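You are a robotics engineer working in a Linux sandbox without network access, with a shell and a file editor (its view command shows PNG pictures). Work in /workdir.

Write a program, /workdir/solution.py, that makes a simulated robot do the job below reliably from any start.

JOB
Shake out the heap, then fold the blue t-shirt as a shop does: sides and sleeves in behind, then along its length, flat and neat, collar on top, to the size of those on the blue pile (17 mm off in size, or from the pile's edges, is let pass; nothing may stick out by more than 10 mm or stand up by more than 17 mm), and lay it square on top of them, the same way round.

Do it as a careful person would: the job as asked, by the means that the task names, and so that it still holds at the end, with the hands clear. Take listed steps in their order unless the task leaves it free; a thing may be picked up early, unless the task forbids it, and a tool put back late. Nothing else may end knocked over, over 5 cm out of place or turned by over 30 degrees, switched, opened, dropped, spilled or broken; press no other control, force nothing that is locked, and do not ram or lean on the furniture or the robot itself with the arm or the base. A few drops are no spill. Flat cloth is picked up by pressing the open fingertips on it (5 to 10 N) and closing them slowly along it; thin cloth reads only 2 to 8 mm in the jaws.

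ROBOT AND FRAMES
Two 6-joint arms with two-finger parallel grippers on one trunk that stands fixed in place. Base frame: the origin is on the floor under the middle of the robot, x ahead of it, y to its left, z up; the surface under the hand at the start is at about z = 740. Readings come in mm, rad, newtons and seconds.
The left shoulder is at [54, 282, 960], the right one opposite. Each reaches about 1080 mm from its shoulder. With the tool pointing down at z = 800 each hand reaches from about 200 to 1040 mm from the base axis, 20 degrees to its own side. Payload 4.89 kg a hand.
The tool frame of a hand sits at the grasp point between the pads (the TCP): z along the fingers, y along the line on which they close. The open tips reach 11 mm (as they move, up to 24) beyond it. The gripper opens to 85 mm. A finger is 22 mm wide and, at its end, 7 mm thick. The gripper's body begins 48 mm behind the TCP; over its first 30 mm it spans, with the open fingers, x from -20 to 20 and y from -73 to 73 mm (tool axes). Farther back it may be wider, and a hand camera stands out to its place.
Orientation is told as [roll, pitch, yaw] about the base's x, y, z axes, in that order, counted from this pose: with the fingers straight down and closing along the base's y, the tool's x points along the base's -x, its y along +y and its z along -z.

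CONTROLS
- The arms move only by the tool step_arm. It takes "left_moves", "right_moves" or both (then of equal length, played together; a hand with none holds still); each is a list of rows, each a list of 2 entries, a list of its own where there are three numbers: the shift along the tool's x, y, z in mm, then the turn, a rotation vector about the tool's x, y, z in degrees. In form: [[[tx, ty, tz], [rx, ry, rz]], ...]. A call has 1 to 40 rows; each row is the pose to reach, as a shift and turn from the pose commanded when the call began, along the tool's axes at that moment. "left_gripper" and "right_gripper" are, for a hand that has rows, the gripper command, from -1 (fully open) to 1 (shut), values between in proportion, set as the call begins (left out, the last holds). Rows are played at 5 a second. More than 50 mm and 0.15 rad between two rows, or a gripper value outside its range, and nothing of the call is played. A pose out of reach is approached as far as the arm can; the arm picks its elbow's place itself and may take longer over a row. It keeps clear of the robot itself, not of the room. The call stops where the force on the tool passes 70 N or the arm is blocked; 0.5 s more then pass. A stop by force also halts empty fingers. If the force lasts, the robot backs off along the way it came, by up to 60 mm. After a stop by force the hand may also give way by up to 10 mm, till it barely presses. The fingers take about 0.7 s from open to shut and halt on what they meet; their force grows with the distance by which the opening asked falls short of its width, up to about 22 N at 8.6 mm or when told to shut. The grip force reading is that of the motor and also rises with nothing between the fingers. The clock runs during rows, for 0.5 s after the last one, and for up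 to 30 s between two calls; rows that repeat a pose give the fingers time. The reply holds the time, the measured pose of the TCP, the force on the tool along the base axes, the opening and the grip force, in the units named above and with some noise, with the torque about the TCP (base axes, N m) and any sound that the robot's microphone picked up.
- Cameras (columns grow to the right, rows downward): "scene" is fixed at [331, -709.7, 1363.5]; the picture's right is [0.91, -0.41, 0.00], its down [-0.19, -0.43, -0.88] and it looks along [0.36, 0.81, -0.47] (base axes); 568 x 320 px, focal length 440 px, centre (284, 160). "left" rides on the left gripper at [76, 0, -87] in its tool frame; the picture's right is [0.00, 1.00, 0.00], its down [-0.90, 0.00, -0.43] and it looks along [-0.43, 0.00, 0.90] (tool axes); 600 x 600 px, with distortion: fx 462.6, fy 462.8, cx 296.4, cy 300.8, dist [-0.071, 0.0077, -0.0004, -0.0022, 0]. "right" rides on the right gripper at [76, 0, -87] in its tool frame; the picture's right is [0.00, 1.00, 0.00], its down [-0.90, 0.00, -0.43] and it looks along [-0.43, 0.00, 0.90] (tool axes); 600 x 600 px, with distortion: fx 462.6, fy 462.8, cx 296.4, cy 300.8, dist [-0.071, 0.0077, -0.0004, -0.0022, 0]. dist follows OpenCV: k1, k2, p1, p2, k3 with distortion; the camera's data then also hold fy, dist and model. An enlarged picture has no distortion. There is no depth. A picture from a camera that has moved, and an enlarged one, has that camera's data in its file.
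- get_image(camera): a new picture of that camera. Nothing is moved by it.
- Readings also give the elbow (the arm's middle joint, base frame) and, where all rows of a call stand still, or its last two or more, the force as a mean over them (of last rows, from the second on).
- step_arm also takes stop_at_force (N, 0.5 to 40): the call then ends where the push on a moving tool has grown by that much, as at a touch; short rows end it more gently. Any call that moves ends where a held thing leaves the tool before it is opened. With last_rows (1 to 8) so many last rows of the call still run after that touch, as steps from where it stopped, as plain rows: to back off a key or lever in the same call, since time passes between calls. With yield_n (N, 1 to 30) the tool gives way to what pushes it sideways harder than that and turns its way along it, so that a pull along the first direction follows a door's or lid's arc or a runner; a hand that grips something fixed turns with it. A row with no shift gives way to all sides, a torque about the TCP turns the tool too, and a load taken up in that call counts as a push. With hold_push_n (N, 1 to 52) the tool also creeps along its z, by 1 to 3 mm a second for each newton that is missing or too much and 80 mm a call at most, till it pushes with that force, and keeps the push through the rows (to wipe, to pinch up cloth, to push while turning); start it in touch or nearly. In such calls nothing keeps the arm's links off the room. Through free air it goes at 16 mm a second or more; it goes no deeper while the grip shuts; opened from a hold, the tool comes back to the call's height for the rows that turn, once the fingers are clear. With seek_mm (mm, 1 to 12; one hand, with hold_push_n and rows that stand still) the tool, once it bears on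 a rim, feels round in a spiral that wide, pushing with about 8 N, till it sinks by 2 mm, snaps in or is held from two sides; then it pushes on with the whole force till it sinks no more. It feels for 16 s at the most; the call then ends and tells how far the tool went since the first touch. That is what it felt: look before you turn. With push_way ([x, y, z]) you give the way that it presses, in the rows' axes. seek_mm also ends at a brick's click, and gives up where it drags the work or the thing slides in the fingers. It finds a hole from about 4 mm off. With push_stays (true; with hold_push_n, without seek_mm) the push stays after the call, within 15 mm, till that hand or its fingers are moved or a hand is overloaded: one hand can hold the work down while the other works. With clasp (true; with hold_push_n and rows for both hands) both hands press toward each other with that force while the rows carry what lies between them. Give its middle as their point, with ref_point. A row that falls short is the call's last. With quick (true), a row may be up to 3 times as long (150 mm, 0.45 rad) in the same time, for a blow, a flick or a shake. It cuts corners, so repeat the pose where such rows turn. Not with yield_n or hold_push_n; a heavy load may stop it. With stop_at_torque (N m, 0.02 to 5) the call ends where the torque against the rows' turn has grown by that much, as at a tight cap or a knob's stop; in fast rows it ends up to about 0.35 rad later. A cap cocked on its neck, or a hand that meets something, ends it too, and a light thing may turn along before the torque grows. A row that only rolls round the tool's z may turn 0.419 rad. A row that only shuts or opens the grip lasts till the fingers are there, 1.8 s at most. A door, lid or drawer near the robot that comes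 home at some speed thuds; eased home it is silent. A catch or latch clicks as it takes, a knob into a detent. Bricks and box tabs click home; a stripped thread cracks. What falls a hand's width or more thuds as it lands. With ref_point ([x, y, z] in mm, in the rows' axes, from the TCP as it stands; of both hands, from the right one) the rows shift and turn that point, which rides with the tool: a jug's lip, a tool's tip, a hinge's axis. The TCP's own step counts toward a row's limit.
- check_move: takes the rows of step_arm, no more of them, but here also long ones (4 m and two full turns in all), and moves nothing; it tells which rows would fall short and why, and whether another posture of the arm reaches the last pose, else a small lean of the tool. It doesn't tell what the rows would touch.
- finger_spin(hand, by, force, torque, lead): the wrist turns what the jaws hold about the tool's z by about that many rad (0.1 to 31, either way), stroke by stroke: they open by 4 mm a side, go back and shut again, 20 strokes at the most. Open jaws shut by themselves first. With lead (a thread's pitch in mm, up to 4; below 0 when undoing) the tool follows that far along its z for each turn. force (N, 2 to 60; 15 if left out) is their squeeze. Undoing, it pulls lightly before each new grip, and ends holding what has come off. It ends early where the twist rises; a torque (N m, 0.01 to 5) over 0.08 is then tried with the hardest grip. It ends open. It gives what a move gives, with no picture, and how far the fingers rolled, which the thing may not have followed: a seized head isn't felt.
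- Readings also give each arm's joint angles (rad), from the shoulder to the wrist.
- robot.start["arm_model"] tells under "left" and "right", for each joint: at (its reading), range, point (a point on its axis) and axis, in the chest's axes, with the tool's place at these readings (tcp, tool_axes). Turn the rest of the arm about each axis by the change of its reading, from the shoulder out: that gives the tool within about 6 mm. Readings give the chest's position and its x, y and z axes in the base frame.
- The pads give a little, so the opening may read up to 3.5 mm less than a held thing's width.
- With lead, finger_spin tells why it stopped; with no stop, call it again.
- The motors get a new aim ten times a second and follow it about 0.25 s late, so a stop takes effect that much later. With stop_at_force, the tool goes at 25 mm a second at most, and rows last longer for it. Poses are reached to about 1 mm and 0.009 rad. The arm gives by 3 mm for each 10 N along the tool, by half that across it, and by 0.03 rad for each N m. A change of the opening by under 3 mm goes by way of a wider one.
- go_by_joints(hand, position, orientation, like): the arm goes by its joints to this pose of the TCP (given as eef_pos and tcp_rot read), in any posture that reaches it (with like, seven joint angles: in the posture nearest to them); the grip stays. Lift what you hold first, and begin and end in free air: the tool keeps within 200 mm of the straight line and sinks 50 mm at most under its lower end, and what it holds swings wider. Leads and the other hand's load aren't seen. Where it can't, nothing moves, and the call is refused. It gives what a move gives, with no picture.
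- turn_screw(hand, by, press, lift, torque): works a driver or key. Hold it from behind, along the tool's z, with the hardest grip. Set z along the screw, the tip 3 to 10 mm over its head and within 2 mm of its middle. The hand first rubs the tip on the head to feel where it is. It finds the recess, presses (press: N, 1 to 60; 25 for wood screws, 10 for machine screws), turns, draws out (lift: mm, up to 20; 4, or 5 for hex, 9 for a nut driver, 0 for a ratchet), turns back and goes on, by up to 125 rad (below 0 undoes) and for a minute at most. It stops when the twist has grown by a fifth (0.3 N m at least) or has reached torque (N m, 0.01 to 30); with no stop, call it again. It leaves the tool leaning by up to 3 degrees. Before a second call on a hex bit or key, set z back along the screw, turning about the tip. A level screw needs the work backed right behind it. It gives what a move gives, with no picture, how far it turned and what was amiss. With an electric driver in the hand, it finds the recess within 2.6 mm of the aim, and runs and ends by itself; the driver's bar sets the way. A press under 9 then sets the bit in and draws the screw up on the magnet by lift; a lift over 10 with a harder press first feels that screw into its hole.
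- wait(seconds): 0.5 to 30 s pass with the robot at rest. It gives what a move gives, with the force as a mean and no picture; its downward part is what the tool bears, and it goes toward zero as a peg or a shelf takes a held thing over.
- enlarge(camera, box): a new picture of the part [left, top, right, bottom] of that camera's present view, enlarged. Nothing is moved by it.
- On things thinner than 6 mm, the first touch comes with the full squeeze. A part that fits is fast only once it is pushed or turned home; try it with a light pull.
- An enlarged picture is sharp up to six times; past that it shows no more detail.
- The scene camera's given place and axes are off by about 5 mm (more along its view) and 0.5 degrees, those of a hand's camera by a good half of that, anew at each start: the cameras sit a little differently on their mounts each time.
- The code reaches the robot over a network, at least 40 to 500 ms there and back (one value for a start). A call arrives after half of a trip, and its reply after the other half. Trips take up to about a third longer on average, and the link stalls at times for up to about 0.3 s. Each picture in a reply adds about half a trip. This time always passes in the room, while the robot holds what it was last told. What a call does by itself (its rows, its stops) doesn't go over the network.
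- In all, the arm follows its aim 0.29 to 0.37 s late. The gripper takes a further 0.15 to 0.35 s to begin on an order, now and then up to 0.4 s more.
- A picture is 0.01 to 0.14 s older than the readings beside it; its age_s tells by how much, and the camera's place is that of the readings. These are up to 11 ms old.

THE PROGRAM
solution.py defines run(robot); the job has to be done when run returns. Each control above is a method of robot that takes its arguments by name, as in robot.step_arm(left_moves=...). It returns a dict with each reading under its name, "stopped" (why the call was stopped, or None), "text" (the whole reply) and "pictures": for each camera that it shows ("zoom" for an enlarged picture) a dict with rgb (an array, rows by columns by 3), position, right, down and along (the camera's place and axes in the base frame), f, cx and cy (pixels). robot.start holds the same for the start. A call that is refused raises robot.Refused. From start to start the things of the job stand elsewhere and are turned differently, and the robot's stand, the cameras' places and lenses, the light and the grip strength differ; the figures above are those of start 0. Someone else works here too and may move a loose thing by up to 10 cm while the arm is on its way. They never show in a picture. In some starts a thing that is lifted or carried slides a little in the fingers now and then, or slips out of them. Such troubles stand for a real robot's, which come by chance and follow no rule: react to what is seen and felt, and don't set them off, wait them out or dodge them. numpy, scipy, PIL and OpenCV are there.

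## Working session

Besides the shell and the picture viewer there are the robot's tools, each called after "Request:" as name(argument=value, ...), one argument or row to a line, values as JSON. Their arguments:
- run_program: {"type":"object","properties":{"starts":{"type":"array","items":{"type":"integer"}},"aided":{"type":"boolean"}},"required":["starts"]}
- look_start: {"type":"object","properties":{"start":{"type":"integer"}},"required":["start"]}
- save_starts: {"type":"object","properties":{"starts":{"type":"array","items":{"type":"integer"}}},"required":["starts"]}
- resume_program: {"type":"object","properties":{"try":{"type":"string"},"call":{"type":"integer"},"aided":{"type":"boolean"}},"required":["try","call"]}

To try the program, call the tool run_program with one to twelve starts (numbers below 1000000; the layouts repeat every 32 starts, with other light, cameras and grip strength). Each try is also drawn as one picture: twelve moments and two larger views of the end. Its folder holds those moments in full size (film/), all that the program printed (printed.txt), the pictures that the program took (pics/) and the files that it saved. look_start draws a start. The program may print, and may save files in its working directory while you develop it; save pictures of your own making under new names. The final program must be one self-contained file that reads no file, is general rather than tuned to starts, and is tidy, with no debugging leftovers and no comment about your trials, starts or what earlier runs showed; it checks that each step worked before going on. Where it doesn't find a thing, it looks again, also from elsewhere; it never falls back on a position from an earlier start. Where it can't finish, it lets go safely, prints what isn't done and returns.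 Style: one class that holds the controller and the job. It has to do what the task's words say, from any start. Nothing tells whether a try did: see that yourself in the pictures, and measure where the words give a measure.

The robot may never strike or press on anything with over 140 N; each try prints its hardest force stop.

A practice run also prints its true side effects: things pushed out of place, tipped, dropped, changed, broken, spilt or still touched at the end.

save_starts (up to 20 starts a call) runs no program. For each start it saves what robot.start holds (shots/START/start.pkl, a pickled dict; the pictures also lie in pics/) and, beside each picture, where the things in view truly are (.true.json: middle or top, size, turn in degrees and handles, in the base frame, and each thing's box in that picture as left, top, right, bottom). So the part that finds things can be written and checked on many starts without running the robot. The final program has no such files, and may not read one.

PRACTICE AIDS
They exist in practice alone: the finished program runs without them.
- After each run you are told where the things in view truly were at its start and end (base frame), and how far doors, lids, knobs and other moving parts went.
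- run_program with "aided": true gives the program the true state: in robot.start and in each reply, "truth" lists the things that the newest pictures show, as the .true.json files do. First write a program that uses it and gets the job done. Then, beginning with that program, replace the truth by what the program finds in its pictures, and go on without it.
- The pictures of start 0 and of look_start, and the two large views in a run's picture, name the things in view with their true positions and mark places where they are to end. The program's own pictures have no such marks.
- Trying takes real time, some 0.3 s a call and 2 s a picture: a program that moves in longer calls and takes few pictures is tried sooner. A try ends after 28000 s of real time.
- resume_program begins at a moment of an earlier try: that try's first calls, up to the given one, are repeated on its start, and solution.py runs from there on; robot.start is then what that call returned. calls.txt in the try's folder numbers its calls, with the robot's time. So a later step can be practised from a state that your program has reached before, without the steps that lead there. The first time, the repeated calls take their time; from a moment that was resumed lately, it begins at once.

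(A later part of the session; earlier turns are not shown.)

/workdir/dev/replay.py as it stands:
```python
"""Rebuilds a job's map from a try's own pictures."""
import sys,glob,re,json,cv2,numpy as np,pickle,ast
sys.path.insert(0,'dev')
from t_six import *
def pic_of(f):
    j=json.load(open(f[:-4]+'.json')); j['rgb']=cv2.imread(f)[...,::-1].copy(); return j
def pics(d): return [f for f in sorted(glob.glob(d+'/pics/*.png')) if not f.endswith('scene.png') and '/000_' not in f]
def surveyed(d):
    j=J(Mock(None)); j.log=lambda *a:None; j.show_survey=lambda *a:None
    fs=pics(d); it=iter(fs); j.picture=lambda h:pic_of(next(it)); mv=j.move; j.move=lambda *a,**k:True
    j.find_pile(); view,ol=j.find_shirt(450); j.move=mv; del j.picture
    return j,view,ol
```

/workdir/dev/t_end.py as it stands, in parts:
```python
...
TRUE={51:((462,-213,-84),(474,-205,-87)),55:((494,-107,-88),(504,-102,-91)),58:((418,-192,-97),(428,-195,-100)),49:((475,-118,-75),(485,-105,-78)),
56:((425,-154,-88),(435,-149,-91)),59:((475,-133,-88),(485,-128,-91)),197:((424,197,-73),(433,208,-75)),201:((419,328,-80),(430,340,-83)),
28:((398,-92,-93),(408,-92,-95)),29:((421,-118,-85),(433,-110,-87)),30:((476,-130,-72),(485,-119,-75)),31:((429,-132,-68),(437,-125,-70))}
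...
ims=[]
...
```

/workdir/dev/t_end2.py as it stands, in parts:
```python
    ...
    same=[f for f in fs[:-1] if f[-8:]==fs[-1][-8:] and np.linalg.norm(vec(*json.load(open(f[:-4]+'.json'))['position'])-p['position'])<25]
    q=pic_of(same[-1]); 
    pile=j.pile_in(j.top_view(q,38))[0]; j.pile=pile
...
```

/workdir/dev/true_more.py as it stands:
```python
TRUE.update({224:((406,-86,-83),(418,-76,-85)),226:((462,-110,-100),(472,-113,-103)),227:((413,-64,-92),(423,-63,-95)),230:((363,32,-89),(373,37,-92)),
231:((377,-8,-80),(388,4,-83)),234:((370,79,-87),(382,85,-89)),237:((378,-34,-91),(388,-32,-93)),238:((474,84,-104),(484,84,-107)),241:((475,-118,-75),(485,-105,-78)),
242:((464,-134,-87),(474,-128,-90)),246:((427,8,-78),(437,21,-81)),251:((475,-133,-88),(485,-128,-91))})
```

Request:
run_program(
  starts=[266,269,273,257,260,264,267],
  aided=false,
)

```text
start 266: the program ran to its end; ended at 361 s after 182 calls; force stops 0; side effects: none; picture: runs/033_start266/film.png
truly, at the start (base frame, mm): blue t-shirt middle [668.0, 106.0, 768.0], its own corners (two of the hem, then the upper outer ends) [[603.0, 114.0, 742.0], [644.0, 32.0, 742.0], [678.0, 10.0, 741.0], [612.0, 180.0, 741.0]], the middle of its top edge [769.0, 101.0, 742.0], 20% lying open; red tea towel middle [759.0, -192.0, 760.0], its own corners [[685.0, -202.0, 741.0], [780.0, -305.0, 741.0], [814.0, -125.0, 767.0], [768.0, -46.0, 741.0]], 19% lying open; leaflet middle [783.0, 475.0, 873.0], turned -90.0 degrees; three-legged press stand middle [538.0, 475.0, 787.0], turned -90.0 degrees; steel piston middle [609.0, 330.0, 755.0], turned 90.0 degrees; brass press cap middle [524.0, 325.0, 757.0], turned 90.0 degrees; yellow napkin middle [752.0, -477.0, 760.0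], its own corners [[736.0, -408.0, 741.0], [795.0, -505.0, 741.0], [793.0, -566.0, 741.0], [668.0, -453.0, 741.0]], 23% lying open; small steel saucer middle [459.0, 630.0, 745.0], turned 90.0 degrees
truly, at the end (base frame, mm): blue t-shirt middle [364.0, 79.0, 794.0], its own corners (two of the hem, then the upper outer ends) [[454.0, 145.0, 786.0], [434.0, 42.0, 786.0], [400.0, 125.0, 794.0], [397.0, 50.0, 793.0]], the middle of its top edge [487.0, 86.0, 782.0], 29% lying open

start 269: the program ran to its end; ended at 401 s after 180 calls; force stops 0; side effects: none; picture: runs/033_start269/film.png
truly, at the start (base frame, mm): blue t-shirt middle [687.0, -16.0, 768.0], its own corners (two of the hem, then the upper outer ends) [[623.0, -2.0, 742.0], [656.0, -87.0, 742.0], [688.0, -113.0, 741.0], [638.0, 64.0, 741.0]], the middle of its top edge [788.0, -31.0, 742.0], 21% lying open; three-legged press stand middle [538.0, 375.0, 787.0], turned -90.0 degrees; leaflet middle [783.0, 375.0, 873.0], turned -90.0 degrees; steel piston middle [609.0, 230.0, 755.0], turned 90.0 degrees; brass press cap middle [524.0, 225.0, 757.0], turned 90.0 degrees; red tea towel middle [759.0, -291.0, 760.0], its own corners [[685.0, -302.0, 741.0], [780.0, -405.0, 741.0], [814.0, -225.0, 767.0], [768.0, -146.0, 741.0]], 19% lying open; small steel saucer middle [459.0, 530.0, 745.0], turned 90.0 degrees; yellow napkin middle [753.0, -576.0, 760.0], its own corners [[736.0, -508.0, 741.0], [796.0, -605.0, 741.0], [794.0, -665.0, 741.0], [668.0, -553.0, 741.0]], 23% lying open
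truly, at the end (base frame, mm): blue t-shirt middle [369.0, -29.0, 793.0], its own corners (two of the hem, then the upper outer ends) [[465.0, -7.0, 791.0], [469.0, -71.0, 787.0], [415.0, 12.0, 795.0], [401.0, -75.0, 791.0]], the middle of its top edge [481.0, -20.0, 784.0], 28% lying open

start 273: the program ran to its end; ended at 422 s after 185 calls; force stops 0; side effects: none; picture: runs/033_start273/film.png
truly, at the start (base frame, mm): blue t-shirt middle [781.0, -27.0, 768.0], its own corners (two of the hem, then the upper outer ends) [[718.0, -9.0, 742.0], [746.0, -97.0, 742.0], [776.0, -124.0, 741.0], [738.0, 55.0, 741.0]], the middle of its top edge [881.0, -49.0, 742.0], 20% lying open; three-legged press stand middle [638.0, 325.0, 787.0], turned -90.0 degrees; brass press cap middle [624.0, 175.0, 757.0], turned 90.0 degrees; threaded spindle middle [444.0, 200.0, 796.0], turned 90.0 degrees; press crank middle [534.0, 176.0, 765.0], turned -90.0 degrees; steel piston middle [709.0, 180.0, 755.0], turned 90.0 degrees; red tea towel middle [859.0, -341.0, 760.0], its own corners [[785.0, -351.0, 741.0], [880.0, -455.0, 741.0], [914.0, -275.0, 767.0], [868.0, -196.0, 741.0]], 19% lying open; folded blue t-shirt middle [475.0, -118.0, 771.0], turned -75.0 degrees; folded blue t-shirt middle [485.0, -105.0, 750.0], turned -78.0 degrees; leaflet middle [883.0, 325.0, 873.0], turned -90.0 degrees; brass thumb nut middle [524.0, 385.0, 747.0], turned 90.0 degrees; wooden die board middle [444.0, 325.0, 758.0], turned -90.0 degrees; rice dough roll middle [559.0, 480.0, 771.0], turned 90.0 degrees; small steel saucer middle [559.0, 480.0, 745.0], turned 90.0 degrees; yellow napkin middle [853.0, -626.0, 760.0], its own corners [[836.0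, -558.0, 741.0], [896.0, -655.0, 741.0], [894.0, -715.0, 741.0], [768.0, -603.0, 741.0]], 23% lying open
truly, at the end (base frame, mm): blue t-shirt middle [466.0, -123.0, 794.0], its own corners (two of the hem, then the upper outer ends) [[556.0, -47.0, 787.0], [542.0, -134.0, 789.0], [479.0, -70.0, 796.0], [503.0, -169.0, 797.0]], the middle of its top edge [585.0, -97.0, 783.0], 28% lying open

start 257: the program ran to its end; ended at 587 s after 283 calls; force stops 0; side effects: none; picture: runs/033_start257/film.png
truly, at the start (base frame, mm): blue t-shirt middle [741.0, 10.0, 768.0], its own corners (two of the hem, then the upper outer ends) [[677.0, 25.0, 742.0], [710.0, -61.0, 742.0], [741.0, -87.0, 741.0], [693.0, 90.0, 741.0]], the middle of its top edge [841.0, -6.0, 742.0], 20% lying open; threaded spindle middle [394.0, 250.0, 796.0], turned 90.0 degrees; red tea towel middle [809.0, -292.0, 760.0], its own corners [[735.0, -302.0, 741.0], [830.0, -405.0, 741.0], [864.0, -225.0, 767.0], [818.0, -146.0, 741.0]], 19% lying open; press crank middle [484.0, 226.0, 765.0], turned -90.0 degrees; brass press cap middle [574.0, 225.0, 757.0], turned 90.0 degrees; three-legged press stand middle [588.0, 375.0, 787.0], turned -90.0 degrees; wide-holed die middle [394.0, 329.0, 763.0], turned 90.0 degrees; steel piston middle [659.0, 230.0, 755.0], turned 90.0 degrees; wooden die board middle [394.0, 375.0, 758.0], turned -90.0 degrees; fine-holed die middle [394.0, 411.0, 763.0], turned 90.0 degrees; brass thumb nut middle [474.0, 435.0, 747.0], turned 90.0 degrees; folded blue t-shirt middle [411.0, -70.0, 771.0], turned -94.0 degrees; leaflet middle [833.0, 375.0, 873.0], turned -90.0 degrees; yellow napkin middle [802.0, -577.0, 760.0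], its own corners [[786.0, -508.0, 741.0], [845.0, -605.0, 741.0], [843.0, -666.0, 741.0], [718.0, -553.0, 741.0]], 23% lying open; star die middle [394.0, 493.0, 763.0], turned 90.0 degrees; folded blue t-shirt middle [421.0, -71.0, 750.0], turned -97.0 degrees
truly, at the end (base frame, mm): blue t-shirt middle [400.0, -73.0, 793.0], its own corners (two of the hem, then the upper outer ends) [[501.0, -42.0, 786.0], [497.0, -122.0, 786.0], [443.0, -24.0, 796.0], [415.0, -129.0, 790.0]], the middle of its top edge [516.0, -87.0, 783.0], 27% lying open; tiffin fork middle [456.0, 668.0, 811.0], turned -90.0 degrees; rice dough roll middle [509.0, 530.0, 771.0], turned 90.0 degrees; star die middle [394.0, 493.0, 763.0], turned 90.0 degrees; fine-holed die middle [394.0, 411.0, 763.0], turned 90.0 degrees; brass thumb nut middle [474.0, 435.0, 747.0], turned 90.0 degrees; three-legged press stand middle [588.0, 375.0, 787.0], turned -90.0 degrees; small steel saucer middle [509.0, 530.0, 745.0], turned 90.0 degrees; wide-holed die middle [394.0, 329.0, 763.0], turned 90.0 degrees; wooden die board middle [394.0, 375.0, 758.0], turned -90.0 degrees; wooden cutlery block middle [424.0, 670.0, 758.0], turned -90.0 degrees; threaded spindle middle [394.0, 250.0, 796.0], turned 90.0 degrees
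The job is not done: the time for this try is over.

start 260: the program ran to its end; ended at 372 s after 181 calls; force stops 0; side effects: none; picture: runs/033_start260/film.png
truly, at the start (base frame, mm): blue t-shirt middle [748.0, -40.0, 768.0], its own corners (two of the hem, then the upper outer ends) [[683.0, -40.0, 742.0], [735.0, -116.0, 742.0], [772.0, -133.0, 741.0], [683.0, 27.0, 741.0]], the middle of its top edge [850.0, -31.0, 742.0], 21% lying open; three-legged press stand middle [588.0, 325.0, 787.0], turned -90.0 degrees; brass press cap middle [574.0, 175.0, 757.0], turned 90.0 degrees; steel piston middle [659.0, 180.0, 755.0], turned 90.0 degrees; press crank middle [484.0, 176.0, 765.0], turned -90.0 degrees; leaflet middle [833.0, 325.0, 873.0], turned -90.0 degrees; threaded spindle middle [394.0, 200.0, 796.0], turned 90.0 degrees; wide-holed die middle [394.0, 279.0, 763.0], turned 90.0 degrees; red tea towel middle [809.0, -341.0, 760.0], its own corners [[735.0, -352.0, 741.0], [830.0, -455.0, 741.0], [864.0, -275.0, 767.0], [818.0, -196.0, 741.0]], 19% lying open; brass thumb nut middle [474.0, 385.0, 747.0], turned 90.0 degrees; wooden die board middle [394.0, 325.0, 758.0], turned -90.0 degrees; yellow napkin middle [803.0, -626.0, 760.0], its own corners [[786.0, -558.0, 741.0], [846.0, -655.0, 741.0], [844.0, -715.0, 741.0], [718.0, -603.0, 741.0]], 23% lying open; folded blue t-shirt middle [407.0, -61.0, 771.0], turned -92.0 degrees; folded blue t-shirt middle [417.0, -61.0, 750.0], turned -95.0 degrees
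truly, at the end (base frame, mm): blue t-shirt middle [399.0, -58.0, 794.0], its own corners (two of the hem, then the upper outer ends) [[498.0, -54.0, 794.0], [486.0, -101.0, 794.0], [408.0, -4.0, 795.0], [424.0, -117.0, 791.0]], the middle of its top edge [519.0, -49.0, 785.0], 27% lying open; three-legged press stand middle [588.0, 325.0, 787.0], turned -90.0 degrees

start 264: the program ran to its end; ended at 371 s after 183 calls; force stops 0; side effects: none; picture: runs/033_start264/film.png
truly, at the start (base frame, mm): blue t-shirt middle [740.0, 27.0, 768.0], its own corners (two of the hem, then the upper outer ends) [[677.0, 45.0, 742.0], [706.0, -42.0, 742.0], [736.0, -69.0, 741.0], [696.0, 110.0, 741.0]], the middle of its top edge [840.0, 7.0, 742.0], 20% lying open; threaded spindle middle [444.0, 250.0, 796.0], turned 90.0 degrees; press crank middle [534.0, 226.0, 765.0], turned -90.0 degrees; wide-holed die middle [444.0, 329.0, 763.0], turned 90.0 degrees; brass press cap middle [624.0, 225.0, 757.0], turned 90.0 degrees; three-legged press stand middle [638.0, 375.0, 787.0], turned -90.0 degrees; wooden die board middle [444.0, 375.0, 758.0], turned -90.0 degrees; fine-holed die middle [444.0, 411.0, 763.0], turned 90.0 degrees; steel piston middle [709.0, 230.0, 755.0], turned 90.0 degrees; brass thumb nut middle [524.0, 435.0, 747.0], turned 90.0 degrees; star die middle [444.0, 493.0, 763.0], turned 90.0 degrees; folded blue t-shirt middle [467.0, -58.0, 771.0], turned -97.0 degrees; red tea towel middle [859.0, -291.0, 760.0], its own corners [[785.0, -301.0, 741.0], [880.0, -405.0, 741.0], [914.0, -225.0, 767.0], [868.0, -146.0, 741.0]], 19% lying open; folded blue t-shirt middle [477.0, -62.0, 750.0], turned -100.0 degrees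; rice dough roll middle [559.0, 530.0, 771.0], turned 90.0 degrees; small steel saucer middle [559.0, 530.0, 745.0], turned 90.0 degrees
truly, at the end (base frame, mm): blue t-shirt middle [454.0, -60.0, 794.0], its own corners (two of the hem, then the upper outer ends) [[560.0, -30.0, 793.0], [546.0, -98.0, 789.0], [484.0, -20.0, 795.0], [470.0, -103.0, 791.0]], the middle of its top edge [568.0, -82.0, 783.0], 27% lying open; tiffin fork middle [506.0, 668.0, 811.0], turned -90.0 degrees; star die middle [444.0, 493.0, 763.0], turned 90.0 degrees; fine-holed die middle [444.0, 411.0, 763.0], turned 90.0 degrees; rice dough roll middle [559.0, 530.0, 771.0], turned 90.0 degrees; brass thumb nut middle [524.0, 435.0, 747.0], turned 90.0 degrees; wide-holed die middle [444.0, 329.0, 763.0], turned 90.0 degrees; wooden die board middle [444.0, 375.0, 758.0], turned -90.0 degrees; threaded spindle middle [444.0, 250.0, 796.0], turned 90.0 degrees; small steel saucer middle [559.0, 530.0, 745.0], turned 90.0 degrees; three-legged press stand middle [638.0, 375.0, 787.0], turned -90.0 degrees; wooden cutlery block middle [474.0, 670.0, 758.0], turned -90.0 degrees

start 267: the program ran to its end; ended at 441 s after 220 calls; force stops 0; side effects: none; picture: runs/033_start267/film.png
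truly, at the start (base frame, mm): blue t-shirt middle [734.0, -10.0, 768.0], its own corners (two of the hem, then the upper outer ends) [[669.0, 0.0, 742.0], [708.0, -83.0, 742.0], [741.0, -106.0, 741.0], [680.0, 66.0, 741.0]], the middle of its top edge [835.0, -18.0, 742.0], 20% lying open; threaded spindle middle [394.0, 250.0, 796.0], turned 90.0 degrees; red tea towel middle [809.0, -292.0, 760.0], its own corners [[735.0, -302.0, 741.0], [830.0, -405.0, 741.0], [864.0, -225.0, 767.0], [818.0, -146.0, 741.0]], 19% lying open; three-legged press stand middle [588.0, 375.0, 787.0], turned -90.0 degrees; folded blue t-shirt middle [436.0, -42.0, 771.0], turned -84.0 degrees; press crank middle [484.0, 226.0, 765.0], turned -90.0 degrees; brass press cap middle [574.0, 225.0, 757.0], turned 90.0 degrees; wide-holed die middle [394.0, 329.0, 763.0], turned 90.0 degrees; folded blue t-shirt middle [448.0, -33.0, 750.0], turned -86.0 degrees; fine-holed die middle [394.0, 411.0, 763.0], turned 90.0 degrees; wooden die board middle [394.0, 375.0, 758.0], turned -90.0 degrees; steel piston middle [659.0, 230.0, 755.0], turned 90.0 degrees; brass thumb nut middle [474.0, 435.0, 747.0], turned 90.0 degrees; star die middle [394.0, 493.0, 763.0], turned 90.0 degrees; rice dough roll middle [509.0, 530.0, 771.0], turned 90.0 degrees; leaflet middle [833.0, 375.0, 873.0], turned -90.0 degrees
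truly, at the end (base frame, mm): blue t-shirt middle [421.0, -41.0, 795.0], its own corners (two of the hem, then the upper outer ends) [[509.0, -11.0, 795.0], [520.0, -53.0, 791.0], [439.0, 5.0, 795.0], [451.0, -71.0, 796.0]], the middle of its top edge [539.0, -30.0, 783.0], 27% lying open
```

```bash
cd /workdir; cp dev/final.py solution.py; python3 -m py_compile solution.py; tail -3 solution.py
```

```text
def run(robot):
    ShirtFolder(robot).run()
```

```bash
cd /workdir; cat >> dev/true_more.py <<'EOF'
TRUE.update({266:TRUE[234],269:TRUE[237],273:TRUE[241],257:((411,-70,-94),(421,-71,-97)),260:((407,-61,-92),(417,-61,-95)),264:((467,-58,-97),(477,-62,-100)),267:((436,-42,-84),(448,-33,-86))})
EOF
sed -i 's/q=pic_of(same\[-1\])/q=pic_of(same[0])/' dev/t_end2.py
timeout 60 python3 dev/t_end2.py 033 266 269 273 260 264 267 | grep -v "^$"; python3 - <<'EOF'
import cv2,glob,numpy as np
m=cv2.resize(cv2.imread('view/m.png')[400:],(1596,266),interpolation=cv2.INTER_AREA); ims=[]
for s in (266,269,273,260,264,267,257):
    f=cv2.imread(sorted(glob.glob(f'runs/033_start{s}/film/*.png'))[-1]); b=(f[...,0]>1.6*f[...,2].astype(float)+10)&(f[...,0]>1.25*f[...,1])
    n,l,st,c=cv2.connectedComponentsWithStats(cv2.morphologyEx(np.uint8(b),cv2.MORPH_CLOSE,np.ones((7,7))))
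    k=1+st[1:,4].argmax(); h=int(max(st[k,2],st[k,3])*0.62)
    cr=cv2.resize(cv2.getRectSubPix(f,(2*h,2*h),tuple(map(float,c[k]))),(228,228),interpolation=cv2.INTER_CUBIC); cv2.putText(cr,str(s),(3,14),0,0.5,(0,255,255),1); ims.append(cr)
cv2.imwrite('view/m.png',np.vstack([m,np.hstack(ims)]))
EOF
tail -4 runs/033_start257/calls.txt; cmp solution.py dev/final.py && diff runs/033_start266/solution.py solution.py | head -20
```

```text
    RESULT edges [11.6  3.3] [-3.1  3. ] bulge 3.6 proud 11.6 width 188.3
266 ['177'] 216 pile err [3.7 1.6] 0.6 pile u -108.0 108.0 v -88.0 90.0 | packet u -112.0 123.0 v -96.0 98.0 turn 1.0 shift [12.  0.] excess -3.4
    RESULT edges [ 7.1 10.7] [0.2 0.2] bulge 3.7 proud 14.4 width 192.9
269 ['178'] 217 pile err [0.4 3.6] 0.1 pile u -110.0 110.0 v -89.0 92.0 | packet u -113.0 118.0 v -92.0 105.0 turn 2.8 shift [ 7. 11.] excess -0.6
    RESULT edges [ 5.4 -1.3] [-2.3  2.8] bulge 3.2 proud 6.0 width 183.6
273 ['183'] 223 pile err [0.5 0.2] -0.2 pile u -108.0 108.0 v -88.0 90.0 | packet u -113.0 116.0 v -97.0 92.0 turn -3.3 shift [ 5. -3.] excess -6.8
    RESULT edges [9.4 3.5] [-5.3 -5.3] bulge 5.0 proud 9.4 width 180.2
260 ['176'] 215 pile err [ 0.3 -1. ] -0.6 pile u -109.0 109.0 v -89.0 91.0 | packet u -107.0 120.0 v -91.0 97.0 turn 0.6 shift [9. 3.] excess -5.0
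    RESULT edges [ 1.5 -1.8] [1.8 5.6] bulge 3.9 proud 9.5 width 185.8
264 ['179'] 218 pile err [-1.7  2. ] -0.0 pile u -110.0 110.0 v -89.0 91.0 | packet u -114.0 112.0 v -100.0 90.0 turn 0.8 shift [-0. -6.] excess -5.5
    RESULT edges [2.9 0.7] [ 1.2 -5. ] bulge 4.8 proud 2.9 width 177.7
267 ['219'] 257 pile err [-2.4  0.1] -0.0 pile u -108.0 108.0 v -88.0 90.0 | packet u -114.0 114.0 v -91.0 93.0 turn 0.7 shift [2. 1.] excess -5.2
280 580.4 s step_arm
281 582.9 s step_arm
282 583.8 s step_arm
283 587.0 s step_arm
1232,1243c1232
<     import time
<     job, end = ShirtFolder(robot), time.time() + 3450
<     play = job.play
< 
<     def timed(*args, **options):
<         if time.time() > end:
<             job.play, job.holding = play, lambda *a: []
<             raise RuntimeError("the time for this try is over")
<         return play(*args, **options)
< 
<     job.play = timed
<     job.run()
---
>     ShirtFolder(robot).run()
```

View /workdir/view/m.png

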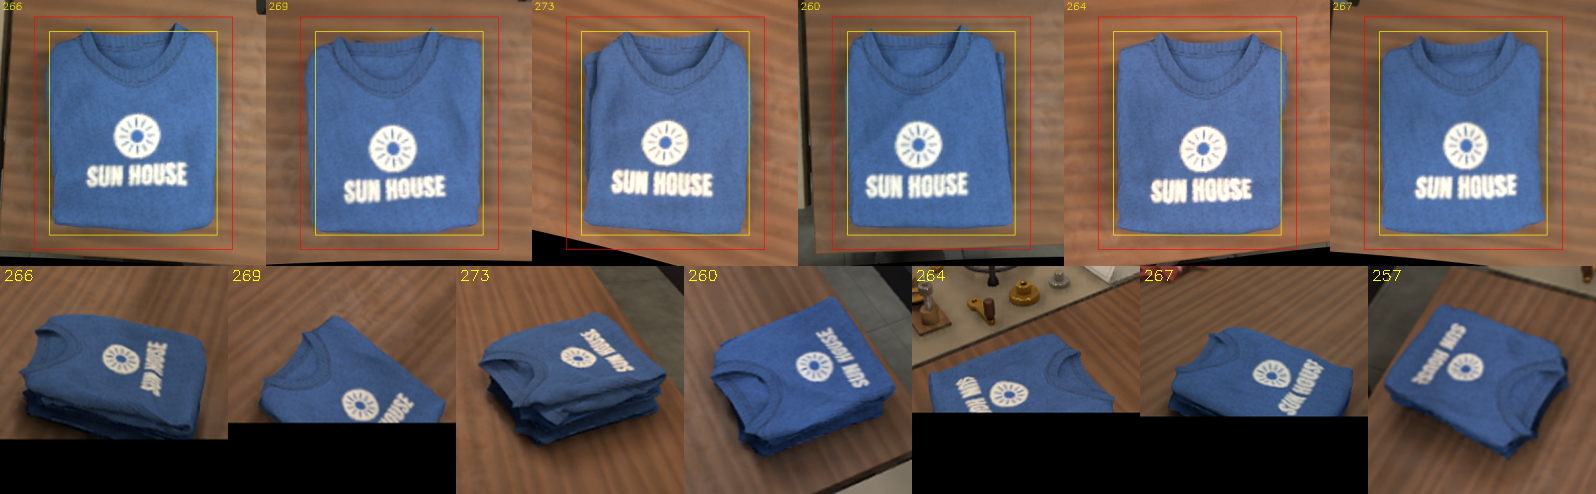

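```bash
cd /workdir && cmp solution.py dev/final.py && python3 -m py_compile solution.py && echo ok; grep -c '^class ' solution.py; grep -nE 'truth|open\(|imwrite|\.save\(|pickle|time\.time' solution.py | head
```

```text
ok
1
```

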